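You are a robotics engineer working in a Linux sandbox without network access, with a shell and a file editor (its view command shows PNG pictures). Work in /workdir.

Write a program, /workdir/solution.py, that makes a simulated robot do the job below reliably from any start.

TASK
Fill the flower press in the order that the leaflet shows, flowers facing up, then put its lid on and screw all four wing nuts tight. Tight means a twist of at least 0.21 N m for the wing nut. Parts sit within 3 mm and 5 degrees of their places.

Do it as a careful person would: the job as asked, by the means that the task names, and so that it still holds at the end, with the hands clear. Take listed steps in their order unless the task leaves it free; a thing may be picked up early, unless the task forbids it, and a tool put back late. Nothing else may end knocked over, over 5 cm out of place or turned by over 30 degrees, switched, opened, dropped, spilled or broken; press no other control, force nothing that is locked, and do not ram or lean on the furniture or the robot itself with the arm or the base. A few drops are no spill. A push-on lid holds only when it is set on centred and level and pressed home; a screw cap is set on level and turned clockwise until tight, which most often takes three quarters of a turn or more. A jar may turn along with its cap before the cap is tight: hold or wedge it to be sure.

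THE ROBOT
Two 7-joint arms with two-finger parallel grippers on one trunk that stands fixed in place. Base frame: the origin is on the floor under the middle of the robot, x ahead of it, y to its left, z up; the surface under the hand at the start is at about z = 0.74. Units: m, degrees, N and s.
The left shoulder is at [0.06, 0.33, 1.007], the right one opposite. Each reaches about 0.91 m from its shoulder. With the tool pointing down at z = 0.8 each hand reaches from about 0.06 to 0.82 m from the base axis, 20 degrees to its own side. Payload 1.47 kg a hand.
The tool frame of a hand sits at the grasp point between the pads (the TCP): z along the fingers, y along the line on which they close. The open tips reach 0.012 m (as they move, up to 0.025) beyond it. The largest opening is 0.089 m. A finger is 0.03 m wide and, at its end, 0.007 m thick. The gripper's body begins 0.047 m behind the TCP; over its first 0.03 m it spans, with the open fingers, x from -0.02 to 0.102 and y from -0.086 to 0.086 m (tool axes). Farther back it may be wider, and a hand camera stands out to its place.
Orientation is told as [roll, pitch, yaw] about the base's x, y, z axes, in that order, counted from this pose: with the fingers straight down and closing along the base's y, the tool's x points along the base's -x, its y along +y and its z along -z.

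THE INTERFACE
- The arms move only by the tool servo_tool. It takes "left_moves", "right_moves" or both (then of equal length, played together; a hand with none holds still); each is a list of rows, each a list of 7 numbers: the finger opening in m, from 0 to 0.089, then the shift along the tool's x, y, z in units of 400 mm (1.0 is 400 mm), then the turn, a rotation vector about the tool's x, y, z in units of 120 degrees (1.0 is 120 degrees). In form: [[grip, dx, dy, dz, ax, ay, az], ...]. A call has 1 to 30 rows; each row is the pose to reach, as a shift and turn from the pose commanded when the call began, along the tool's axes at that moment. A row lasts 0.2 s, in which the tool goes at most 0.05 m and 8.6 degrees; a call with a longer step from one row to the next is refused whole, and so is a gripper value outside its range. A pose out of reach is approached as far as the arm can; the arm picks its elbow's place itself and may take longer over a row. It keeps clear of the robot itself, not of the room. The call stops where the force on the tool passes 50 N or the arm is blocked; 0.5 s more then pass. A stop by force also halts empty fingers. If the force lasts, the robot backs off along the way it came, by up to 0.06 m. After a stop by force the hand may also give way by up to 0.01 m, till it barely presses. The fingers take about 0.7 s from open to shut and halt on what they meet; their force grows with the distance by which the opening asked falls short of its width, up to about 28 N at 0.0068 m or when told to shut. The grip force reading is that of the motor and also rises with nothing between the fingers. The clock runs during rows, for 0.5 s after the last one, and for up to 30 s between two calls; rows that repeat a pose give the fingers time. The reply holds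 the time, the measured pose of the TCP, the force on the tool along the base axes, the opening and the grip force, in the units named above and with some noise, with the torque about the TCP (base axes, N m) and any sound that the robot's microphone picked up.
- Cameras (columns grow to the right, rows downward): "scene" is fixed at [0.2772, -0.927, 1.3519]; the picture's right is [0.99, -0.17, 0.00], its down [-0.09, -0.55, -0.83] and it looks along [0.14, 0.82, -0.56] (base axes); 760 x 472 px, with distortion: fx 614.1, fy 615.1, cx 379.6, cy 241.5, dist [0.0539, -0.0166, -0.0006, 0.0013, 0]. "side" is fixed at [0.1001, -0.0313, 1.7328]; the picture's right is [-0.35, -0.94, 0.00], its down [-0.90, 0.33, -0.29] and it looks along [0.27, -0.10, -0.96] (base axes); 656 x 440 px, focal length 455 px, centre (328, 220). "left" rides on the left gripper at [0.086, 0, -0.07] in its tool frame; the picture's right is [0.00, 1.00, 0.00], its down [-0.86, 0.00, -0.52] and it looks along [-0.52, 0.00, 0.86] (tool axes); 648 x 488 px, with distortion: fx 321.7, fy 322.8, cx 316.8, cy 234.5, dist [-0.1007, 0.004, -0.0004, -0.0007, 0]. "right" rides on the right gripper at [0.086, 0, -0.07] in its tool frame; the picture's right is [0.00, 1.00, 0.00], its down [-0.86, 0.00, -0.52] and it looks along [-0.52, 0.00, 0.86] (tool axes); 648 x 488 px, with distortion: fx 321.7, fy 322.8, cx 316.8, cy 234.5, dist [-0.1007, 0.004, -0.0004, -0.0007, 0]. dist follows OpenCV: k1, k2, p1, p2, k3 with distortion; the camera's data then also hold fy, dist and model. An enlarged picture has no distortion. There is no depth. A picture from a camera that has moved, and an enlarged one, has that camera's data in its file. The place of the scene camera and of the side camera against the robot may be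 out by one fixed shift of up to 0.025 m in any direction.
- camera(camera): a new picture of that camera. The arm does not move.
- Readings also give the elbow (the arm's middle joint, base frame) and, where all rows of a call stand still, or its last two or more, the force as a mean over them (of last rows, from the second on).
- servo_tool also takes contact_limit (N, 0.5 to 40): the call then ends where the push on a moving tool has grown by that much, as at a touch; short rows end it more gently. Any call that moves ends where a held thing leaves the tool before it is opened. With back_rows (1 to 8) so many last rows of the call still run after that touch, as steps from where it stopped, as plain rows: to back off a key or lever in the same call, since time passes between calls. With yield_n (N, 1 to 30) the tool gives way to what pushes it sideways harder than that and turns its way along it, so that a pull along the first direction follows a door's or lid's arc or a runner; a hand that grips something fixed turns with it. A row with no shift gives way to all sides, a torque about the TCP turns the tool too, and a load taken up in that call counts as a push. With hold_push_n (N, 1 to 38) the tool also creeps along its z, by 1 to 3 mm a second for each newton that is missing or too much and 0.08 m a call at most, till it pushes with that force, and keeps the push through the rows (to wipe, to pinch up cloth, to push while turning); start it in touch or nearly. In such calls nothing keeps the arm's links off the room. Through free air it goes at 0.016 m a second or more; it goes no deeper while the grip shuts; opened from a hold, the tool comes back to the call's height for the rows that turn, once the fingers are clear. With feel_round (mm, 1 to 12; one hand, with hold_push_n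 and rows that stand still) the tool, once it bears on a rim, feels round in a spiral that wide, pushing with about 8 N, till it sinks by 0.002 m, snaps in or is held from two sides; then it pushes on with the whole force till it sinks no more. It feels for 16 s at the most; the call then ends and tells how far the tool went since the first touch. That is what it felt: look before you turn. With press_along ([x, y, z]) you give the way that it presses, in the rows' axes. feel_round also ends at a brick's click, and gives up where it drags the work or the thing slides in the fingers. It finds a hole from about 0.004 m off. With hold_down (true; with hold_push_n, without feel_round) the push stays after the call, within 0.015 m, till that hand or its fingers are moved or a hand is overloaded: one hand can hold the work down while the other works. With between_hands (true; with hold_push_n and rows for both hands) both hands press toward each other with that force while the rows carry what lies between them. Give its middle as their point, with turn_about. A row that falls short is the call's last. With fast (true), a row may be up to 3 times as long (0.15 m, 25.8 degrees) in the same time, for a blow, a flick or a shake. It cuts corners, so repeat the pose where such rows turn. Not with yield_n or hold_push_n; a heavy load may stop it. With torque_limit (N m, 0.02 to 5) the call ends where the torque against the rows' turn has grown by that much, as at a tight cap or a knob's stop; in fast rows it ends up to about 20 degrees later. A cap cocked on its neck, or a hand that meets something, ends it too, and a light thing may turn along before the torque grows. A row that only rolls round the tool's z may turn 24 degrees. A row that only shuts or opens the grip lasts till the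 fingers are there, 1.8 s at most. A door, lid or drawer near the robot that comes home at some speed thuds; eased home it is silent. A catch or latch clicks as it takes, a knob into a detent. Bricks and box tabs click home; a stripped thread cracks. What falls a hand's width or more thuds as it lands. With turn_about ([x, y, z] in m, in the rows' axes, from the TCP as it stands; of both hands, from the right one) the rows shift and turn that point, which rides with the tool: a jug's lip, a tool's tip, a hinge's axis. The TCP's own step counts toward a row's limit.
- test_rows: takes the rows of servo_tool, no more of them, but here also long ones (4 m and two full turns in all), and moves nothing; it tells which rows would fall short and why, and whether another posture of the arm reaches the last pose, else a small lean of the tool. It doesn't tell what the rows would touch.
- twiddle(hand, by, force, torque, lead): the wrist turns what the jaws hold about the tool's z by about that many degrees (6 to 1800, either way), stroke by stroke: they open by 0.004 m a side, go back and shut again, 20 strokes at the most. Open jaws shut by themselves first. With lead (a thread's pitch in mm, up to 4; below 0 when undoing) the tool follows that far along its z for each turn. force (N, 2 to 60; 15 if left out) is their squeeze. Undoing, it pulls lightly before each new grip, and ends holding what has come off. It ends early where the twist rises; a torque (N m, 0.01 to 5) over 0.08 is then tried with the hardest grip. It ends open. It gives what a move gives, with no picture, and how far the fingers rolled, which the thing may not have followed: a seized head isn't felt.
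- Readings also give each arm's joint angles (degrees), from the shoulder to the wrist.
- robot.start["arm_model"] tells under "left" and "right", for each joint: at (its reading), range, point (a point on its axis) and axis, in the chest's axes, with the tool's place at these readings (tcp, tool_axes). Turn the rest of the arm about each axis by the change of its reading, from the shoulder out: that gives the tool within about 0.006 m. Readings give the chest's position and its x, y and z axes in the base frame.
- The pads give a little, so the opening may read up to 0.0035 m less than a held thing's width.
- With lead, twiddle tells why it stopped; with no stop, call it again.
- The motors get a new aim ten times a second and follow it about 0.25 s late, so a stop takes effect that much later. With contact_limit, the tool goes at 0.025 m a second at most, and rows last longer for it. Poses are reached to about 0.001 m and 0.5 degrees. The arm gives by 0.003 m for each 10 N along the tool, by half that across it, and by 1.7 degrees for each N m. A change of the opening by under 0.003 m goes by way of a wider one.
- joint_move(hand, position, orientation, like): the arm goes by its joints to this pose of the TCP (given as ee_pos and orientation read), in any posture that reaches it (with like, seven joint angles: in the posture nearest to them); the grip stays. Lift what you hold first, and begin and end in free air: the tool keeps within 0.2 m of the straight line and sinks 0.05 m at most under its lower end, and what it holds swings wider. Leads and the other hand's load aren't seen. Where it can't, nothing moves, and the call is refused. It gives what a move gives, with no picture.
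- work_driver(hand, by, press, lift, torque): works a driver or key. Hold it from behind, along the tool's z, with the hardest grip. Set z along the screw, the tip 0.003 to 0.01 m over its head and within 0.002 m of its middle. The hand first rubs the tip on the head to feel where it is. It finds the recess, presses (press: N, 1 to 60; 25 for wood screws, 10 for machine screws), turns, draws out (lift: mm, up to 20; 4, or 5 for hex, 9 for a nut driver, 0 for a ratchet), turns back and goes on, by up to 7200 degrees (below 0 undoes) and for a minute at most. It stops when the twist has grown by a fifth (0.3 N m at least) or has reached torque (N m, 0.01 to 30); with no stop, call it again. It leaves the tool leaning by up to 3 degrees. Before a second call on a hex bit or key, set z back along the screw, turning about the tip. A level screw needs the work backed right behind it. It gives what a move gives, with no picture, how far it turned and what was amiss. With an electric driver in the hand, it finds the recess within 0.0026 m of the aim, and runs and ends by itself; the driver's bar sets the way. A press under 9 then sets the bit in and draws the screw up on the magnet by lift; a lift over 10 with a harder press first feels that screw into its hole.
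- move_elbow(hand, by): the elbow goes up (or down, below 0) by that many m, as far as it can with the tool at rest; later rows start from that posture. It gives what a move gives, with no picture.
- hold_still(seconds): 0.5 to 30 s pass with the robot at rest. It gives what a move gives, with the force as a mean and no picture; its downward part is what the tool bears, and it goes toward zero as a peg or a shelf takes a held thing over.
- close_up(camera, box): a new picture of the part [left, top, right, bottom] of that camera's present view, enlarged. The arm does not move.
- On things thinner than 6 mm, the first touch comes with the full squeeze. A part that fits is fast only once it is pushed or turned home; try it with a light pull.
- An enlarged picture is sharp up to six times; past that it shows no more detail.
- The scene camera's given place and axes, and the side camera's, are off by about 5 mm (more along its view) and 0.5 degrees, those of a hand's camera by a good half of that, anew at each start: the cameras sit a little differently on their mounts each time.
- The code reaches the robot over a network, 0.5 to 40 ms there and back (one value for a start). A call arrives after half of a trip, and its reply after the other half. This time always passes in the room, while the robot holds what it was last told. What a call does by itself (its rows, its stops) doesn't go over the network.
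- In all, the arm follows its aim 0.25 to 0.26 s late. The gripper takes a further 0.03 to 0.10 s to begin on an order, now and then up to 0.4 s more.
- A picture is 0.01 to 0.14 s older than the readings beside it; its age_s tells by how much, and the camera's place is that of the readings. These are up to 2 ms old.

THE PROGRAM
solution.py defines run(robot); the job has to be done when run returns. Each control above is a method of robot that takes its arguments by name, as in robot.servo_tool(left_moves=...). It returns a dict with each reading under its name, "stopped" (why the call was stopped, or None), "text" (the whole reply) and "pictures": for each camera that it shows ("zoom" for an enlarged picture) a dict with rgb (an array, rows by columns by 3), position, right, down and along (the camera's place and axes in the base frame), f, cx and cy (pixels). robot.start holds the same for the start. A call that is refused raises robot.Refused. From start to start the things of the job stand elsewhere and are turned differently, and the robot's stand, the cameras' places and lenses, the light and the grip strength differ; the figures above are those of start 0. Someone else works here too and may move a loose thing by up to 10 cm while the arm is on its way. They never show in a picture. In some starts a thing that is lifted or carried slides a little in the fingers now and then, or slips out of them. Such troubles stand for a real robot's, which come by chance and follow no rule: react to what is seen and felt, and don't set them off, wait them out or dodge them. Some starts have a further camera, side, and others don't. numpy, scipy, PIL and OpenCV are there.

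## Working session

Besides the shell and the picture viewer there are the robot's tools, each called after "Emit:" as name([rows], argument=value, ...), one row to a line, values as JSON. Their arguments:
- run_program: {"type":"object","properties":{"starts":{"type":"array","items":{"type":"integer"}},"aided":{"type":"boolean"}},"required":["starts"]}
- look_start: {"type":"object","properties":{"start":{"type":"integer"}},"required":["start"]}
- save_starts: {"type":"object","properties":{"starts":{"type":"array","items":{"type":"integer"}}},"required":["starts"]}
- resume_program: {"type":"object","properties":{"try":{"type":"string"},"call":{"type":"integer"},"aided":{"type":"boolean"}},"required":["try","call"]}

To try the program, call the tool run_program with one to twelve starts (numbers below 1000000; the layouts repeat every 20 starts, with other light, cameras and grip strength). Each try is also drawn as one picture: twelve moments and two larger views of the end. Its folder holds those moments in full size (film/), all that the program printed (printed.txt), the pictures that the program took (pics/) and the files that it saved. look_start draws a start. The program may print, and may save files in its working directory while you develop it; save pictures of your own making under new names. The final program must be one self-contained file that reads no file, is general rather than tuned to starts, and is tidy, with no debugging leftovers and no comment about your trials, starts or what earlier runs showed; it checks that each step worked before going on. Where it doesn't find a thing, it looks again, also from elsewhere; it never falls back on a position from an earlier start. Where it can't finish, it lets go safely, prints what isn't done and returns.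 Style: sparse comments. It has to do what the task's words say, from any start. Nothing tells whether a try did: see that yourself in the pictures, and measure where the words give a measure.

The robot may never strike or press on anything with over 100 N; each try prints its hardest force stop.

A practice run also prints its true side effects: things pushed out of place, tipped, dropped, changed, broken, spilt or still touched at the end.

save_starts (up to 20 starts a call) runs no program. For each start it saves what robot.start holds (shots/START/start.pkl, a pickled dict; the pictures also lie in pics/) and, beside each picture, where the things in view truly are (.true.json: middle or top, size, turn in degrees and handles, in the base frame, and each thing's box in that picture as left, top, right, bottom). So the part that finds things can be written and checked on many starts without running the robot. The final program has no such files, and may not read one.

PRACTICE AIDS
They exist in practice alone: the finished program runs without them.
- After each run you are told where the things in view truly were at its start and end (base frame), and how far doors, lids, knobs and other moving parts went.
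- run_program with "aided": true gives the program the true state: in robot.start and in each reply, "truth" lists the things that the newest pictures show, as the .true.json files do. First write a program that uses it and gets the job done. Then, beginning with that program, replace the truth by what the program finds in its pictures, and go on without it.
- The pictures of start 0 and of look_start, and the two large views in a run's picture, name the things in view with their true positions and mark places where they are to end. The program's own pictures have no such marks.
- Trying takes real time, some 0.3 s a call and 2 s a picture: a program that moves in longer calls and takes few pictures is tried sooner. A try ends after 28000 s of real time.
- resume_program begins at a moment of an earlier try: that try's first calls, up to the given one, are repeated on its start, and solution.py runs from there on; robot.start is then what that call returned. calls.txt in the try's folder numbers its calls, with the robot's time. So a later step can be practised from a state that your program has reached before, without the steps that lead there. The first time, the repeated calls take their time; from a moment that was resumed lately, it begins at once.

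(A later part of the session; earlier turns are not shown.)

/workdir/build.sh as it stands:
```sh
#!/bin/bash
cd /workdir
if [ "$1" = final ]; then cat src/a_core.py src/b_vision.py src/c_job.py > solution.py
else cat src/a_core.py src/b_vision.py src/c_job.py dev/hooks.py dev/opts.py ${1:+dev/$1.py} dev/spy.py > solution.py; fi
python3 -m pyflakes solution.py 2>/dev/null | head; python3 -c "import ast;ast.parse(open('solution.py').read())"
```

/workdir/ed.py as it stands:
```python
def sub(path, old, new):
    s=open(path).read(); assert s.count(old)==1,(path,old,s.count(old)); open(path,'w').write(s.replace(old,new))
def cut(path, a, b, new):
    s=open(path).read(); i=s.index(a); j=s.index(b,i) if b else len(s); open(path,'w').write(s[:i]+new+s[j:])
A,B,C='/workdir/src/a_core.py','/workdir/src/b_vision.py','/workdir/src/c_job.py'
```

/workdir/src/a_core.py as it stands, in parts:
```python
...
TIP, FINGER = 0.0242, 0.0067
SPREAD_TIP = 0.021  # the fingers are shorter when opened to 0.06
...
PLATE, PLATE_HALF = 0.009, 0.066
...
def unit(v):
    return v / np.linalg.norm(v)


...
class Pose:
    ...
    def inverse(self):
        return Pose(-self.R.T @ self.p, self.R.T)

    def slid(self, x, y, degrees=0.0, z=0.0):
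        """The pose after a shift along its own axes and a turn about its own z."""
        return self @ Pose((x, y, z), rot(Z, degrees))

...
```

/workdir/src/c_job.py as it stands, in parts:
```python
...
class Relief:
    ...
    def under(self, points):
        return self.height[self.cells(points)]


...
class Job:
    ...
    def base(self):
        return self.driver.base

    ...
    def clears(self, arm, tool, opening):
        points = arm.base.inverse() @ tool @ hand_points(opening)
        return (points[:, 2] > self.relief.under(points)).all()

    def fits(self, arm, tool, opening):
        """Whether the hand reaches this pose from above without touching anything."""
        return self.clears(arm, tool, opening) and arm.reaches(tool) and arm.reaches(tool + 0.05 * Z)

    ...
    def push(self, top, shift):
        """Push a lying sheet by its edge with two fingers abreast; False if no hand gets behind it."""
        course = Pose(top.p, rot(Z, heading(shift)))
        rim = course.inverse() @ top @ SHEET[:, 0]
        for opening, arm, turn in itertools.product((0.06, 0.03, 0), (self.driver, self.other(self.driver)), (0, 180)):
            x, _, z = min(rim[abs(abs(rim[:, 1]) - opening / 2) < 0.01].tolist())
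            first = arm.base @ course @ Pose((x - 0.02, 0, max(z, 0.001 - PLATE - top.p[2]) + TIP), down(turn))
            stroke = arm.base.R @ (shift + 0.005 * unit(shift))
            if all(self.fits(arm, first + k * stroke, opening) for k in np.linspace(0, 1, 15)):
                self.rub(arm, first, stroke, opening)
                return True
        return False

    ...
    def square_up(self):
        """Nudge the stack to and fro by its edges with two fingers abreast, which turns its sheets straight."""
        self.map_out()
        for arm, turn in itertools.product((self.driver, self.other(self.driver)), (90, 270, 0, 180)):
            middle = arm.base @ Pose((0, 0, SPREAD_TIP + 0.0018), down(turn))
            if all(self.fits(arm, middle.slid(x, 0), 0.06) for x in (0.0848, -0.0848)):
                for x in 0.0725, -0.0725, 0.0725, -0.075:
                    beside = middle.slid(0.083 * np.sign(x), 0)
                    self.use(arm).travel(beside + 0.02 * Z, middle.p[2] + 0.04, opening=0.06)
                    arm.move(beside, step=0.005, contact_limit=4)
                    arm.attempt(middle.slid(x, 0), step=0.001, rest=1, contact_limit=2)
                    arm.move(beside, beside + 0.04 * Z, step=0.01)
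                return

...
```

```bash
cd /workdir && ls runs/039_start101 runs/039_start112; cat dev/hand.py; cat lg.py; grep -n -i -E "square|see_top|rub|push|reach" runs/039_start101/log.txt | head -40; echo ------; grep -n -i -E "square|see_top|rub|push|reach|scoop|Trouble|overhead" runs/039_start112/log.txt | head -80
```

```text
runs/039_start101:
calls.txt
film
film.png
log.txt
loose1.pkl
loose2.pkl
loose3.pkl
meta.pkl
pics
printed.txt
solution.py

runs/039_start112:
calls.txt
film
film.png
log.txt
loose1.pkl
loose2.pkl
loose3.pkl
loose4.pkl
loose5.pkl
loose6.pkl
meta.pkl
pics
printed.txt
solution.py
# practice: a first card laid askew, and sheets set down by my own code where no edge is raised
MODE = []; SKEW = []
_att = Arm.attempt
def attempt(s, *goals, **k):
    r = _att(s, *goals, **k)
    if SP[0].tag in ('let_go', 'scoop_sheet', 'rub', 'square_up'): log('       att', s.name, r, fmt(goals[-1]), 'err', np.round((s.pose.p - goals[-1].p) * 1000, 1), SP[0].q(s.name), 'w %.1f' % (1000 * s.width), 'F', s.force)
    return r
Arm.attempt = attempt
_lay0 = Job.lay_sheet
def lay_sheet(job, arm, held):
    return _lay0(job, arm, held.slid(0, 0, SKEW.pop()) if SKEW else held)
Job.lay_sheet = lay_sheet
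_put0 = Job.put_in
def put_in(job, arm, held, turns):
    mode = MODE.pop() if MODE else None
    if mode and mode[0] == 'letgo':
        job.map_out(); job.hand_over(arm, held); raise Trouble('own stop')
    if mode:
        s = arm.side; job.clutter = mode[1]; job.map_out()
        face = np.concatenate([k * SHEET[:, 0] for k in np.linspace(0, 1.1, 14)])
        for n in range(30000):
            c = Pose((RNG[0].uniform(-.1, .08), RNG[0].uniform(-.34, .34), -PLATE), rot(Z, RNG[0].uniform(-80, 80)))
            ground = job.relief.under(c @ face); share = np.mean(ground > -PLATE)
            if not (share == 0 if mode[0] == 'flat' and n < 20000 else ground.max() < .0025 and .03 < share < .35): continue
            tool = arm.base @ c.slid(0, -s * SHEET_HALF, z=0.002 + .01 * (share > 0)) @ Pose(R=rot(X, 32 * s)) @ Pose((0, s * SHEET_HALF, 0.002)) @ held.inverse()
            if all(job.fits(arm, tool.slid(0, 0, z=z) + -0.004 * Z, 0.03) for z in (0, -.04)):
                log('SETDOWN', mode[0], share, fmt(c))
                arm.travel(tool + 0.03 * Z, 1.0); arm.move(tool, step=.005); arm.grip(0.012); arm.move(arm.aim.slid(0, 0, z=-.04), step=.02)
                raise Trouble('own set-down')
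        log('NO SPOT')
    return _put0(job, arm, held, turns)
Job.put_in = put_in
_scoop0 = Job.scoop_sheet
NS = [0]
def scoop_sheet(job, top, turns):
    c = job.base @ top.p; NS[0] += 1
    log('   LOOSE rel', np.round(top.p * 1000), 'yaw %.0f tilt %.0f' % (top.yaw, tilt(top)), '| truth', tline(lambda t: np.linalg.norm(t['centre'] - c) < .02, job.base.p))
    pickle.dump(dict(top=(top.p, top.R), base=job.base.p, holders=job.holders, standing=job.standing, lid=(job.lid.p, job.lid.R), clutter=job.clutter, stack=job.stack, thickness=job.thickness), open('loose%d.pkl' % NS[0], 'wb'))
    if NS[0] > 5: raise RuntimeError('enough')
    return _scoop0(job, top, turns)
Job.scoop_sheet = scoop_sheet
RNG = []
def MAIN(robot):
    job = Job(robot); rng = np.random.default_rng(int(abs(sum(robot.start['left_ee_pos']) * 1e4))); RNG[:] = [rng]
    job.find_press()
    for arm in job.driver, job.other(job.driver): job.gauge(arm)
    order = ['card', 'pansy', 'card', 'fern', 'card', 'marigold']
    job.take_stock(order); job.survey(0.02); clutter = job.clutter
    SKEW[:] = [rng.choice([4, -4])]
    job.add_sheet(order)
    MODE[:] = [(rng.choice(['flat', 'flat', 'lid']), clutter)] + [('letgo',)] * int(rng.random() < .5)
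    job.add_sheet(order[1:])
import sys,re
# compact view of stroke lines
out=[];cur=[]
for l in open(sys.argv[1]):
    m=re.match(r'\s+stroke (\S+) .*Mz (\S+) q7 (\S+) w (\S+)',l)
    if m: cur.append('%s:%s/%s'%(m[1],m[2],m[4])); continue
    if cur and ('run_down' in l or 'firm_up' in l): l=l.rstrip()+'   '+' '.join(cur)+'\n'; cur=[]
    if re.search(sys.argv[2] if len(sys.argv)>2 else '.',l): print(l.rstrip()[:260])
32:   #88 t167 square_up () -> None
34:   #90 t169 square_up () -> None
36:  #92 t170 see_top (right False) -> None
95:      #201 t393 rub (right P(644.3,-292.5,774.8|90.2,155.8,0.0) [ 0.0398 -0.0694  0.    ] 0) -> None
96:     #201 t393 push (P(55.5,-279.3,-7.1|0.2,-0.2,41.3) [ 0.0375 -0.065   0.    ]) -> True
97:    #201 t393 push_to_edge (P(55.5,-279.3,-7.1|0.2,-0.2,41.3)) -> None
127:  #259 t496 see_top (right False) -> None
------
31:   #93 t179 overhead (right) -> view
32:  #93 t179 see_top (right False) -> None
41:TROUBLE in put_in own set-down q [-27 -18  -1 119   0  79 -58] [ 59  11  -7 137 176  28 -73]
42:TROUBLE in place_sheet own set-down q [-27 -18  -1 119   0  79 -58] [ 59  11  -7 137 176  28 -73]
53:     #143 t272 push (P(-79.9,181.2,0.0|3.1,-4.7,-58.8) [-0.0338  0.0091  0.    ]) -> False
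54:     #143 t272 push (P(-79.9,181.2,0.0|3.1,-4.7,-58.8) [-0.045  0.     0.   ]) -> False
55:     #143 t272 push (P(-79.9,181.2,0.0|3.1,-4.7,-58.8) [-0.0531 -0.0142  0.    ]) -> False
56:     #143 t272 push (P(-79.9,181.2,0.0|3.1,-4.7,-58.8) [-0.052 -0.03   0.   ]) -> False
57:     #143 t272 push (P(-79.9,181.2,0.0|3.1,-4.7,-58.8) [-0.0425 -0.0736  0.    ]) -> False
58:     #143 t272 push (P(-79.9,181.2,0.0|3.1,-4.7,-58.8) [-0.052 -0.03   0.   ]) -> False
59:     #143 t272 push (P(-79.9,181.2,0.0|3.1,-4.7,-58.8) [-0.0531 -0.0142  0.    ]) -> False
60:     #143 t272 push (P(-79.9,181.2,0.0|3.1,-4.7,-58.8) [-0.    -0.045  0.   ]) -> False
61:     #143 t272 push (P(-79.9,181.2,0.0|3.1,-4.7,-58.8) [-0.045  0.     0.   ]) -> False
62:     #143 t272 push (P(-79.9,181.2,0.0|3.1,-4.7,-58.8) [-0.0104 -0.0386  0.    ]) -> False
63:     #143 t272 push (P(-79.9,181.2,0.0|3.1,-4.7,-58.8) [-0.0283 -0.0283  0.    ]) -> False
64:     #143 t272 push (P(-79.9,181.2,0.0|3.1,-4.7,-58.8) [-0.0338  0.0091  0.    ]) -> False
65:     #143 t272 push (P(-79.9,181.2,0.0|3.1,-4.7,-58.8) [ 0.0078 -0.029   0.    ]) -> False
66:     #143 t272 push (P(-79.9,181.2,0.0|3.1,-4.7,-58.8) [-0.026  0.015  0.   ]) -> False
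67:     #143 t272 push (P(-79.9,181.2,0.0|3.1,-4.7,-58.8) [ 0.0125 -0.0217  0.    ]) -> False
75:      #150 t313 rub (right P(511.3,85.9,785.8|166.2,-69.1,0.0) [-0.0212  0.0213  0.    ] 0) -> None
76:     #150 t313 push (P(-79.9,181.2,0.0|3.1,-4.7,-58.8) [-0.0177  0.0177  0.    ]) -> True
77:    #150 t313 push_to_edge (P(-79.9,181.2,0.0|3.1,-4.7,-58.8)) -> None
78:TROUBLE in scoop_sheet a loose sheet has no edge that a finger gets under q [-25 -18  -2 119  -1  79 -57] [ 23  35  29  87 -18  62 101]
79:TROUBLE in retrieve_sheet a loose sheet has no edge that a finger gets under q [-25 -18  -2 119  -1  79 -57] [ 23  35  29  87 -18  62 101]
80:TROUBLE in place_sheet a loose sheet has no edge that a finger gets under q [-25 -18  -2 119  -1  79 -57] [ 23  35  29  87 -18  62 101]
88:     #185 t369 push (P(-97.9,197.1,-1.4|3.3,-4.4,-53.6) [-0.0338 -0.0091  0.    ]) -> False
89:     #185 t369 push (P(-97.9,197.1,-1.4|3.3,-4.4,-53.6) [-0.035  -0.0606  0.    ]) -> False
90:     #185 t369 push (P(-97.9,197.1,-1.4|3.3,-4.4,-53.6) [ 0.0129 -0.0483  0.    ]) -> False
91:     #185 t369 push (P(-97.9,197.1,-1.4|3.3,-4.4,-53.6) [-0.   -0.05  0.  ]) -> False
92:     #185 t369 push (P(-97.9,197.1,-1.4|3.3,-4.4,-53.6) [-0.0354 -0.0354  0.    ]) -> False
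93:     #185 t369 push (P(-97.9,197.1,-1.4|3.3,-4.4,-53.6) [-0.0116 -0.0435  0.    ]) -> False
94:     #185 t369 push (P(-97.9,197.1,-1.4|3.3,-4.4,-53.6) [-0.0346 -0.02    0.    ]) -> False
95:     #185 t369 push (P(-97.9,197.1,-1.4|3.3,-4.4,-53.6) [ 0.0175 -0.0303  0.    ]) -> False
96:     #185 t369 push (P(-97.9,197.1,-1.4|3.3,-4.4,-53.6) [-0.0338 -0.0091  0.    ]) -> False
97:     #185 t369 push (P(-97.9,197.1,-1.4|3.3,-4.4,-53.6) [ 0.0177 -0.0177  0.    ]) -> False
98:     #185 t369 push (P(-97.9,197.1,-1.4|3.3,-4.4,-53.6) [ 0.0173 -0.01    0.    ]) -> False
105:TROUBLE in rub the right arm did not get through: out of reach q [-27 -18  -1 119   0  79 -58] [ 30  35  36  93 -23  60 -92]
106:TROUBLE in push the right arm did not get through: out of reach q [-27 -18  -1 119   0  79 -58] [ 30  35  36  93 -23  60 -92]
107:TROUBLE in push_to_edge the right arm did not get through: out of reach q [-27 -18  -1 119   0  79 -58] [ 30  35  36  93 -23  60 -92]
108:TROUBLE in scoop_sheet the right arm did not get through: out of reach q [-27 -18  -1 119   0  79 -58] [ 30  35  36  93 -23  60 -92]
109:TROUBLE in retrieve_sheet the right arm did not get through: out of reach q [-27 -18  -1 119   0  79 -58] [ 30  35  36  93 -23  60 -92]
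110:TROUBLE in place_sheet the right arm did not get through: out of reach q [-27 -18  -1 119   0  79 -58] [ 30  35  36  93 -23  60 -92]
120:     #230 t462 push (P(-86.1,195.8,-1.1|3.1,-4.2,-52.8) [-0.0483 -0.0129  0.    ]) -> False
121:     #230 t462 push (P(-86.1,195.8,-1.1|3.1,-4.2,-52.8) [-0.022  -0.0821  0.    ]) -> False
122:     #230 t462 push (P(-86.1,195.8,-1.1|3.1,-4.2,-52.8) [-0.046 -0.046  0.   ]) -> False
123:     #230 t462 push (P(-86.1,195.8,-1.1|3.1,-4.2,-52.8) [-0.0476 -0.0275  0.    ]) -> False
124:     #230 t462 push (P(-86.1,195.8,-1.1|3.1,-4.2,-52.8) [-0.0483 -0.0129  0.    ]) -> False
125:     #230 t462 push (P(-86.1,195.8,-1.1|3.1,-4.2,-52.8) [-0.   -0.05  0.  ]) -> False
126:     #230 t462 push (P(-86.1,195.8,-1.1|3.1,-4.2,-52.8) [-0.025  -0.0433  0.    ]) -> False
127:     #230 t462 push (P(-86.1,195.8,-1.1|3.1,-4.2,-52.8) [ 0.0116 -0.0435  0.    ]) -> False
128:     #230 t462 push (P(-86.1,195.8,-1.1|3.1,-4.2,-52.8) [ 0.01   -0.0173  0.    ]) -> False
135:      #236 t488 rub (right P(446.5,70.0,778.2|127.1,-127.4,-0.0) [0.    0.015 0.   ] 0.03) -> None
136:     #236 t488 push (P(-86.1,195.8,-1.1|3.1,-4.2,-52.8) [0.   0.01 0.  ]) -> True
137:    #236 t488 push_to_edge (P(-86.1,195.8,-1.1|3.1,-4.2,-52.8)) -> None
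138:TROUBLE in scoop_sheet a loose sheet has no edge that a finger gets under q [-26 -18  -2 119  -1  79 -57] [ 12  30  41 101 -22  58 152]
139:TROUBLE in retrieve_sheet a loose sheet has no edge that a finger gets under q [-26 -18  -2 119  -1  79 -57] [ 12  30  41 101 -22  58 152]
140:TROUBLE in place_sheet a loose sheet has no edge that a finger gets under q [-26 -18  -2 119  -1  79 -57] [ 12  30  41 101 -22  58 152]
150:     #275 t550 push (P(-88.7,206.7,-1.5|2.4,-4.6,-50.8) [-0.0433 -0.025   0.    ]) -> False
151:     #275 t550 push (P(-88.7,206.7,-1.5|2.4,-4.6,-50.8) [-0.0324 -0.1207  0.    ]) -> False
152:     #275 t550 push (P(-88.7,206.7,-1.5|2.4,-4.6,-50.8) [-0.0324 -0.1207  0.    ]) -> False
153:     #275 t550 push (P(-88.7,206.7,-1.5|2.4,-4.6,-50.8) [-0.0325 -0.0563  0.    ]) -> False
154:     #275 t550 push (P(-88.7,206.7,-1.5|2.4,-4.6,-50.8) [-0.046 -0.046  0.   ]) -> False
155:     #275 t550 push (P(-88.7,206.7,-1.5|2.4,-4.6,-50.8) [-0.   -0.06  0.  ]) -> False
156:     #275 t550 push (P(-88.7,206.7,-1.5|2.4,-4.6,-50.8) [ 0.0142 -0.0531  0.    ]) -> False
157:     #275 t550 push (P(-88.7,206.7,-1.5|2.4,-4.6,-50.8) [-0.0433 -0.025   0.    ]) -> False
158:     #275 t550 push (P(-88.7,206.7,-1.5|2.4,-4.6,-50.8) [ 0.015 -0.026  0.   ]) -> False
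159:     #275 t550 push (P(-88.7,206.7,-1.5|2.4,-4.6,-50.8) [ 0.0141 -0.0141  0.    ]) -> False
160:     #275 t550 push (P(-88.7,206.7,-1.5|2.4,-4.6,-50.8) [ 0.013  -0.0075  0.    ]) -> False
161:    #275 t550 push_to_edge (P(-88.7,206.7,-1.5|2.4,-4.6,-50.8)) -> None
162:TROUBLE in scoop_sheet a loose sheet has no edge that a finger gets under q [-27 -18   0 119   0  79 -58] [-12 -19  -4 125  21  70 -89]
163:TROUBLE in retrieve_sheet a loose sheet has no edge that a finger gets under q [-27 -18   0 119   0  79 -58] [-12 -19  -4 125  21  70 -89]
164:TROUBLE in place_sheet a loose sheet has no edge that a finger gets under q [-27 -18   0 119   0  79 -58] [-12 -19  -4 125  21  70 -89]
172:     #311 t615 push (P(-88.7,206.7,-1.9|2.4,-4.7,-50.8) [-0.0433 -0.025   0.    ]) -> False
173:     #311 t615 push (P(-88.7,206.7,-1.9|2.4,-4.7,-50.8) [-0.0259 -0.0966  0.    ]) -> False
174:     #311 t615 push (P(-88.7,206.7,-1.9|2.4,-4.7,-50.8) [-0.0325 -0.0563  0.    ]) -> False
175:     #311 t615 push (P(-88.7,206.7,-1.9|2.4,-4.7,-50.8) [-0.046 -0.046  0.   ]) -> False
176:     #311 t615 push (P(-88.7,206.7,-1.9|2.4,-4.7,-50.8) [-0.   -0.06  0.  ]) -> False
177:     #311 t615 push (P(-88.7,206.7,-1.9|2.4,-4.7,-50.8) [ 0.0142 -0.0531  0.    ]) -> False
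178:     #311 t615 push (P(-88.7,206.7,-1.9|2.4,-4.7,-50.8) [-0.0433 -0.025   0.    ]) -> False
179:     #311 t615 push (P(-88.7,206.7,-1.9|2.4,-4.7,-50.8) [ 0.015 -0.026  0.   ]) -> False
```

```bash
cd /workdir && cat dev/hooks.py dev/opts.py dev/spy.py; cat mockall.sh
```

```text
# ---- dev hooks
import pickle, time
np.set_printoptions(precision=4, suppress=True, linewidth=220)
LOG = open('log.txt', 'w')
def log(*a): print(*a, file=LOG, flush=True)
class Spy:
    def __init__(s, robot):
        s.r = robot; s.start = robot.start; s.Refused = robot.Refused; s.n = 0; s.tag = ''; s.meta = []; s.last = robot.start
        s.truth = robot.start.get('truth', [])
    def __getattr__(s, name):
        f = getattr(s.r, name)
        def call(**kw):
            try: r = f(**kw)
            except s.Refused as e:
                log('REFUSED', name, str(e)[:200]); raise
            s.n += 1; s.last = {**s.last, **r}
            ex = [l for l in r['text'].split('\n') if not l.startswith(('time', 'left_', 'right_', 'chest', 'left joints', 'right joints', 'stopped')) and 'times;' not in l and l]
            if name in ('close_up', 'camera'): ex = []
            if r.get('stopped') or ex: log('  #%d t%.0f' % (s.n, s.last['time']), (r.get('stopped') or '')[:60], str(ex)[:250] if ex else '')
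            if r.get('pictures'):
                s.truth = r.get('truth', [])
                for k, p in r['pictures'].items():
                    s.meta.append(dict(n=s.n, tag=s.tag, key=k, cam=kw.get('camera'), pic={a: b for a, b in p.items() if a != 'rgb'}, reply={a: b for a, b in s.last.items() if a not in ('pictures', 'text', 'arm_model')}, fresh='time' in r))
                pickle.dump(s.meta, open('meta.pkl', 'wb'))
            return r
        return call
    def q(s, n): return np.round(s.last[n + '_joint angles']).astype(int)
def things(truth, word): return [t for t in truth if word in t['name']]
QUIET = ('other', 'do', 'nearest', 'use', 'find_plates', 'scoops', 'layable', 'clears', 'untried', 'map_out', 'meeting', 'next_grips', 'fits', 'free_spots', 'driver_grips', 'moving_grips', 'place_for', 'retry', 'tilted_place', 'bolt', 'nut_grip', 'hover', 'stroke', 'lower_edge', 'lid_plan', 'visit', 'leave', 'upright', 'base', 'sheet_grip')
LOUD = ('calibrate', 'fit_nut', 'follow_slide')
MAIN = None
PEEK = ('start_nut', 'put_nut')

# ---- dev spy: wraps Job methods for logging
import traceback, functools
_run = run
SP = [None]
def fmt(v):
    if isinstance(v, Pose): return 'P(%.1f,%.1f,%.1f|%s)' % (*v.p * 1000, ','.join('%.1f' % a for a in turn_of(v.R)))
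    if isinstance(v, Arm): return v.name
    if isinstance(v, View): return 'view'
    if isinstance(v, list) and len(v) > 3 and isinstance(v[0], Pose): return 'T%d' % len(v)
    if isinstance(v, (tuple, list)): return '(' + ' '.join(map(fmt, v)) + ')'
    if isinstance(v, (float, np.floating)): return '%.4g' % v
    return str(v)
def tline(word, origin=None):
    S = SP[0]
    o = np.zeros(3) if origin is None else origin
    return ' | '.join('%s %d,%d,%d y%d t%d' % (t['name'].split()[0][:4] if 'blot' in t['name'] else t['name'].split()[-1][:4], *np.round((vec(*t['centre']) - o) * 1000), t['yaw'], t['tilt']) for t in S.truth if word(t))
def stack():
    S = SP[0]; b = things(S.truth, 'base')
    if b:
        c = vec(*b[0]['centre']); c[2] = 0.757
        log('   TRUTH', b[0]['centre'], b[0]['yaw'], tline(lambda t: np.hypot(*(vec(*t['centre']) - c)[:2]) < 0.09 and 'board' not in t['name'] and 'base' not in t['name'], c))
DEPTH = [0]
def wrapm(cls, name, after=None, tag=True):
    f = getattr(cls, name) if cls else globals()[name]
    @functools.wraps(f)
    def g(*a, **k):
        S = SP[0]; old = S.tag
        if cls and tag: S.tag = name
        DEPTH[0] += 1
        try: r = f(*a, **k)
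        except Exception as e:
            if not isinstance(e, Trouble): log('EXC', traceback.format_exc()[-600:])
            log('TROUBLE in', name, e, 'q', S.q('left'), S.q('right')); raise
        finally: S.tag = old; DEPTH[0] -= 1
        log(' ' * DEPTH[0] + '#%d t%.0f' % (S.n, S.last['time']), name, fmt(a[1:] if cls else ()), '->', fmt(r))
        if after: after(*a)
        return r
    setattr(cls, name, g) if cls else globals().__setitem__(name, g)
for n in [n for n in vars(Job) if not n.startswith('_') and callable(getattr(Job, n)) and n not in QUIET]:
    wrapm(Job, n, (lambda *a: stack()) if n in ('see_top', 'see_bolts', 'lid_is_on') else (lambda *a: log('   TRUTH', tline(lambda t: 'nut' in t['name']))) if n == 'see_nut' else (lambda s, *a: log('   spots', np.round(np.array(s.spots)[:, :2] * 1000).astype(int).tolist() if s.spots else [])) if n == 'survey' else None)
def peek(name):
    f = getattr(Job, name)
    def g(s, *a, **k):
        S = SP[0]
        if AIDED[0]:
            old = S.tag; S.tag = 'peek_' + name; arm = a[0] if isinstance(a[0], Arm) else s.driver
            S.camera(camera=arm.name); S.tag = old
            held = [v for v in a if isinstance(v, Pose)]
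            if held:
                e = arm.pose @ held[0]; lid = 'lid' in name; p = e @ (vec(0, 0, 0.0035) if lid else NUT_MIDDLE)
                log('   HELD', name, 'yaw %.0f tilt %.0f:' % (e.yaw, tilt(e)), tline(lambda t: ('lid' if lid else 'nut') in t['name'] and np.linalg.norm(t['centre'] - p) < 0.05, p))
            else: stack()
        return f(s, *a, **k)
    setattr(Job, name, g)
AIDED = [False]
for n in PEEK: peek(n)
_press = Arm.press
def press(s, force, *a, **k):
    z = s.pose.p[2]; f = s.force; _press(s, force, *a, **k); log('     press z %.1f -> %.1f' % (1000 * z, 1000 * s.pose.p[2]), 'xy', s.pose.p[:2], 'F', f, s.force, 'M', s.moment)
Arm.press = press
_stroke = Job.stroke
def stroke(s, *a, **k):
    t0 = s.turned[a[0]]; r = _stroke(s, *a, **k); A = s.driver; log('        stroke %.0f' % (s.turned[a[0]] - t0), np.round(A.pose.p * 1000, 1), 'F', A.force, 'Mz', A.moment[2], 'q7', A.last_joint, 'w %.1f' % (A.width * 1000)); return r
Job.stroke = stroke
for n in LOUD: wrapm(None, n)
_fly, _settle = Arm.fly, Arm.settle
def fly(s, goal, posture):
    _fly(s, goal, posture); log('     fly', s.name, 't%.0f' % SP[0].last['time'], SP[0].q(s.name), 'err %.1f' % (1000 * np.linalg.norm(s.pose.p - goal.p)))
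def settle(s, goal, *a, **k):
    n = SP[0].n; _settle(s, goal, *a, **k); log('     settle', SP[0].n - n, np.round((s.pose.p - goal.p) * 1000, 1), SP[0].q(s.name), 'F', s.force)
Arm.fly, Arm.settle = fly, settle
def run(robot):
    t0 = time.time(); S = SP[0] = Spy(robot); AIDED[0] = 'truth' in robot.start
    try: (MAIN or _run)(S)
    except Exception: log(traceback.format_exc()); print('EXC', traceback.format_exc()[-300:])
    log('END t%.0f real %.0f calls %d' % (S.last['time'], time.time() - t0, S.n))
for k in ${@:-$(seq 0 19)}; do python3 mock.py $k > /tmp/o.txt 2>&1; echo "== $k $(cat /tmp/o.txt | tail -2 | cut -c1-200) puts $(grep -c ' put_nut (' /tmp/mock/log.txt) trouble $(grep -c TROUBLE /tmp/mock/log.txt) $(tail -1 /tmp/mock/log.txt)"; cp /tmp/mock/log.txt /tmp/mock/log$k.txt; done
```

```bash
cd /workdir && sed -n 1,40p runs/039_start101/log.txt | cut -c1-260; echo -----; sed -n '67,76p;98,120p;128,136p' runs/039_start112/log.txt | cut -c1-260; cat runs/039_start112/printed.txt | head -30; diff <(sed -n '/def square_up/,/def see_top/p' src_old14/c_job.py) <(sed -n '/def square_up/,/def see_top/p' src/c_job.py)
```

```text
     fly right t6 [-27 -18  -1 119   0  79 -58] err 0.4
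     fly left t11 [-26 -18  -1 119   0  79 -57] err 0.7
#10 t17 find_press () -> None
 #19 t31 calibrate () -> (P(1.7,-1.2,-1.7|0.0,-0.2,0.3) P(630.6,-84.5,757.1|0.0,0.0,-0.3))
  #21 t37 stopped in row 10 (right hand): the force on the tool change 
 #22 t38 calibrate () -> (P(1.3,-0.5,-1.6|0.1,-0.1,0.2) P(630.4,-84.5,757.5|0.0,0.0,-0.1))
#22 t38 gauge (right) -> None
     fly right t45 [-26 -18  -1 119   0  79 -58] err 1.0
 #32 t60 calibrate () -> (P(0.2,1.0,-4.6|0.0,-0.2,-0.0) P(629.8,-84.4,756.0|0.0,0.0,-0.3))
  #34 t66 stopped in row 11 (left hand): the force on the tool changed 
 #35 t68 calibrate () -> (P(0.4,1.2,-4.7|0.1,-0.2,-0.1) P(629.8,-84.4,756.4|0.0,0.0,-0.3))
#35 t68 gauge (left) -> None
 #45 t83 find_lid () -> P(19.2,168.2,0.1|0.1,-0.4,-0.1)
     fly left t88 [-27 -18  -1 119   0  79 -57] err 1.6
 #49 t92 see_sheets (right (card pansy card fern card marigold) 3) -> (P(589.4,-399.9,808.5|-0.4,-90.0,-0.4) P(514.6,-273.9,808.5|0.1,-90.0,0.1) P(664.8,-259.2,808.5|-0.3,-90.0,-0.3))
     fly right t98 [-25 -18  -3 119  -1  79 -57] err 1.0
 #53 t102 see_sheets (left (card pansy card fern card marigold) 3) -> (P(586.8,240.8,807.4|0.3,-90.0,0.3) P(511.1,240.7,807.4|1.2,-90.0,1.2) P(662.3,240.4,807.4|0.4,-90.0,0.4))
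#53 t102 take_stock ((card pansy card fern card marigold)) -> None
     fly left t109 [-26 -18  -1 119   0  79 -58] err 0.8
#62 t116 survey (0.02) -> None
   spots [[658, 228], [658, 254], [516, 255], [732, -150], [760, 92], [516, 37], [542, 309]]
     fly right t118 [-26 -18  -2 119  -1  79 -57] err 0.8
  #66 t122 see_sheets (left (card) 3) -> (P(587.2,240.9,807.4|0.3,-90.0,0.3) P(511.4,240.7,807.4|1.2,-90.0,1.2) P(662.7,240.4,807.4|0.3,-90.0,0.3))
     fly left t125 [ -44   48   35   75   52   92 -116] err 0.7
  #71 t133 pluck_sheet (left P(662.7,240.4,807.4|0.3,-90.0,0.3)) -> P(6.9,-0.0,70.9|-89.8,6.1,6.1)
  #73 t140 carry_sheet (left P(6.9,-0.0,70.9|-89.8,6.1,6.1)) -> None
   #76 t146 see_in_hand (left P(6.9,0.0,70.9|-89.8,6.1,6.1)) -> P(7.4,-0.0,70.5|-89.8,6.1,6.1)
   #84 t158 lay_sheet (left P(7.4,-0.0,70.5|-89.8,6.1,6.1)) -> True
  #84 t158 put_in (left P(6.9,-0.0,70.9|-89.8,6.1,6.1) T8) -> left
     fly left t164 [-27 -18  -1 119   0  79 -58] err 0.8
   #88 t167 overhead (right) -> view
   #88 t167 square_up () -> None
   #90 t169 overhead (right) -> view
   #90 t169 square_up () -> None
   #92 t170 overhead (right) -> view
  #92 t170 see_top (right False) -> None
   TRUTH [0.63, -0.085, 0.768] -90.0 card 0,-1,1 y-87 t0
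 #92 t170 place_sheet (3 False) -> None
#92 t170 add_sheet ((card pansy card fern card marigold)) -> None
  #94 t174 see_sheets (right (pansy) 1) -> (P(666.5,-259.0,808.5|-0.4,-90.0,-0.4))
-----
     #143 t272 push (P(-79.9,181.2,0.0|3.1,-4.7,-58.8) [ 0.0125 -0.0217  0.    ]) -> False
       att right True P(511.3,85.9,820.8|166.2,-69.1,0.0) err [-0.4  3.4  1.4] [ 22  40  27  89 -21  56 100] w 0.0 F [ 0.1 -0.4  0.7]
  #146 t306 stopped in row 16 (right hand): the force on the tool change 
       att right False P(510.9,89.0,772.1|-166.2,68.9,-0.0) err [ 0.5 -2.8  9.8] [ 22  44  27  91 -23  51 102] w 0.0 F [-0.3  0.2  0.6]
     press z 781.9 -> 781.9 xy [0.5064 0.0917] F [-0.3  0.2  0.6] [ 1.  -1.8  3.7] M [-0.03 -0.03  0.  ]
     press z 781.9 -> 781.7 xy [0.4963 0.1002] F [ 1.  -1.8  3.7] [-0.6 -2.1  3.6] M [-0.06 -0.02  0.04]
     press z 781.7 -> 781.9 xy [0.491  0.1077] F [-0.6 -2.1  3.6] [ 0.2 -0.6  2.8] M [0.01 0.   0.03]
       att right True P(491.0,107.7,881.9|-166.3,68.7,-0.1) err [-1.2 -0.4 -0.9] [ 23  35  29  87 -18  62 101] w 0.0 F [-0.2  0.3 -1.8]
      #150 t313 rub (right P(511.3,85.9,785.8|166.2,-69.1,0.0) [-0.0212  0.0213  0.    ] 0) -> None
     #150 t313 push (P(-79.9,181.2,0.0|3.1,-4.7,-58.8) [-0.0177  0.0177  0.    ]) -> True
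     #185 t369 push (P(-97.9,197.1,-1.4|3.3,-4.4,-53.6) [ 0.0173 -0.01    0.    ]) -> False
       att right True P(346.5,184.5,809.4|23.7,178.4,0.0) err [-0.4  2.1 -0.2] [ 33  39  34  97 -26  52 -88] w 30.0 F [ 0.9 -0.3 -0.4]
  #188 t394 stopped in row 17 (right hand): the force on the tool change 
       att right False P(346.5,185.0,759.4|-23.6,-178.3,-0.1) err [1.  0.7 6.4] [ 34  43  32  97 -28  48 -87] w 29.6 F [0.4 0.1 0.6]
     press z 765.8 -> 765.6 xy [0.3522 0.1852] F [0.4 0.1 0.6] [-4.3  0.2  4.4] M [-0.04  0.06  0.05]
     press z 765.6 -> 766.3 xy [0.3598 0.1841] F [-4.3  0.2  4.4] [-12.    2.    4.1] M [0.13 0.14 0.29]
       att right False P(359.8,184.1,866.3|-21.7,-177.7,-0.8) err [12.6 -5.4 -2.3] [ 30  35  36  93 -23  60 -92] w 29.6 F [ 0.3 -0.7  0. ]
TROUBLE in rub the right arm did not get through: out of reach q [-27 -18  -1 119   0  79 -58] [ 30  35  36  93 -23  60 -92]
TROUBLE in push the right arm did not get through: out of reach q [-27 -18  -1 119   0  79 -58] [ 30  35  36  93 -23  60 -92]
TROUBLE in push_to_edge the right arm did not get through: out of reach q [-27 -18  -1 119   0  79 -58] [ 30  35  36  93 -23  60 -92]
TROUBLE in scoop_sheet the right arm did not get through: out of reach q [-27 -18  -1 119   0  79 -58] [ 30  35  36  93 -23  60 -92]
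TROUBLE in retrieve_sheet the right arm did not get through: out of reach q [-27 -18  -1 119   0  79 -58] [ 30  35  36  93 -23  60 -92]
TROUBLE in place_sheet the right arm did not get through: out of reach q [-27 -18  -1 119   0  79 -58] [ 30  35  36  93 -23  60 -92]
       att right True P(372.5,178.7,889.0|-23.5,-178.3,-0.2) err [-2.7 -0.   1.1] [ 30  33  37  92 -21  63 -93] w 45.1 F [-0.5  0.2 -0.3]
       att right True P(370.1,178.6,940.0|-23.5,-178.3,-0.2) err [-0.7  1.3  0.2] [ 30  31  38  87 -19  69 -94] w 45.1 F [ 0.  -0.3 -0.4]
 #198 t411 let_go () -> None
  #204 t418 see_sheets (right (pansy) 1) -> ()
   LOOSE rel [-86. 196.  -1.] yaw -53 tilt 5 | truth pans -86,196,-3 y-143 t5
     fly right t446 [-26 -18  -2 119  -1  79 -57] err 1.4
     fly left t456 [-26 -18  -2 119  -1  79 -57] err 1.0
     #230 t462 survey (0.02) -> None
   spots [[606, 234], [405, -310], [349, -211], [467, -132], [448, 184], [419, 162], [565, 73], [568, 163], [566, 98], [454, 144]]
     #230 t462 push (P(-86.1,195.8,-1.1|3.1,-4.2,-52.8) [-0.0483 -0.0129  0.    ]) -> False
     #230 t462 push (P(-86.1,195.8,-1.1|3.1,-4.2,-52.8) [ 0.01   -0.0173  0.    ]) -> False
       att right True P(446.5,70.0,813.2|127.1,-127.4,-0.0) err [-2.6  1.4  0.1] [ 10  34  41 106 -28  50 155] w 29.5 F [-0.6 -0.7  0.1]
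  #233 t483 stopped in row 15 (right hand): the force on the tool change 
       att right False P(444.1,71.2,763.3|-127.2,127.3,0.1) err [ 0.  -0.5 10.4] [ 13  38  37 107 -31  46 157] w 29.5 F [0.6 0.  0.6]
     press z 773.7 -> 773.3 xy [0.4452 0.0767] F [0.6 0.  0.6] [ 0.9 -3.4  3.3] M [-0.02 -0.04  0.06]
     press z 773.3 -> 773.7 xy [0.4433 0.0864] F [ 0.9 -3.4  3.3] [ 0.4 -0.4  0.7] M [-0.01 -0.03  0.03]
       att right True P(443.3,86.4,873.7|127.3,-127.3,-0.0) err [-0.2  0.2  0.7] [ 12  30  41 101 -22  58 152] w 29.5 F [-0.7 -0.9 -1.4]
      #236 t488 rub (right P(446.5,70.0,778.2|127.1,-127.4,-0.0) [0.    0.015 0.   ] 0.03) -> None
     #236 t488 push (P(-86.1,195.8,-1.1|3.1,-4.2,-52.8) [0.   0.01 0.  ]) -> True
EXC ~~~~~~~~~~~~^^^^^^^^^^^^^^^^^^^^^^^^^^^^^^^^^^^^^^
  File "solution.py", line 1909, in g
    try: r = f(*a, **k)
             ~^^^^^^^^^
  File "solution.py", line 1865, in scoop_sheet
    if NS[0] > 5: raise RuntimeError('enough')
                  ^^^^^^^^^^^^^^^^^^^^^^^^^^^^
RuntimeError: enough

5c5
<             middle = arm.base @ Pose((0, 0, TIP + 0.0016), down(turn))
---
>             middle = arm.base @ Pose((0, 0, SPREAD_TIP + 0.0018), down(turn))
```

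```bash
cd /workdir && python3 - <<'E'
from ed import *
sub(C, "if all(self.fits(arm, middle.slid(x, 0), 0.06) for x in (0.0848, -0.0848)):",
       "if all(self.fits(arm, middle.slid(x, 0, z=SPREAD_TIP - TIP), 0.06) for x in (0.0848, -0.0848)):")
sub(C, """            stroke = arm.base.R @ (shift + 0.005 * unit(shift))
            if all(self.fits(arm, first + k * stroke, opening) for k in np.linspace(0, 1, 15)):
""", """            stroke = arm.base.R @ (shift + 0.005 * unit(shift))
            on_board = not self.clears(arm, first + -0.007 * Z, opening)
            if on_board and all(self.fits(arm, first + k * stroke, opening) for k in np.linspace(0, 1, 15)):
""")
E
sed -n '/def push(/,/def push_to_edge/p' src/c_job.py
```

```text
    def push(self, top, shift):
        """Push a lying sheet by its edge with two fingers abreast; False if no hand gets behind it."""
        course = Pose(top.p, rot(Z, heading(shift)))
        rim = course.inverse() @ top @ SHEET[:, 0]
        for opening, arm, turn in itertools.product((0.06, 0.03, 0), (self.driver, self.other(self.driver)), (0, 180)):
            x, _, z = min(rim[abs(abs(rim[:, 1]) - opening / 2) < 0.01].tolist())
            first = arm.base @ course @ Pose((x - 0.02, 0, max(z, 0.001 - PLATE - top.p[2]) + TIP), down(turn))
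            stroke = arm.base.R @ (shift + 0.005 * unit(shift))
            on_board = not self.clears(arm, first + -0.007 * Z, opening)
            if on_board and all(self.fits(arm, first + k * stroke, opening) for k in np.linspace(0, 1, 15)):
                self.rub(arm, first, stroke, opening)
                return True
        return False

    def push_to_edge(self, top):
```

```bash
cd /workdir && python3 - <<'E'
from ed import *
sub(C, """            on_board = not self.clears(arm, first + -0.007 * Z, opening)
""", """            on_board = self.relief.under(arm.base.inverse() @ first.p[None])[0] >= -PLATE
""")
E
rm -rf src_old15; cp -r src src_old15; ./build.sh && time bash mockall.sh 0 1 2 3 4 5 6 7 8 9 2>&1 | tail -20; awk 'length>120{print FILENAME": "FNR}' src/*.py
```

```text
== 0  puts 0 trouble 0 END t896 real 2 calls 468
== 1  puts 3 trouble 0 END t1004 real 2 calls 529
== 2  puts 0 trouble 0 END t888 real 2 calls 466
== 3  puts 2 trouble 0 END t927 real 2 calls 500
== 4  puts 1 trouble 0 END t929 real 2 calls 488
== 5  puts 0 trouble 0 END t923 real 2 calls 472
== 6  puts 0 trouble 0 END t897 real 2 calls 469
== 7  puts 2 trouble 0 END t933 real 2 calls 498
== 8  puts 2 trouble 0 END t945 real 2 calls 500
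== 9  puts 2 trouble 0 END t949 real 2 calls 499
real	0m22.419s
user	0m22.750s
sys	0m1.156s
```

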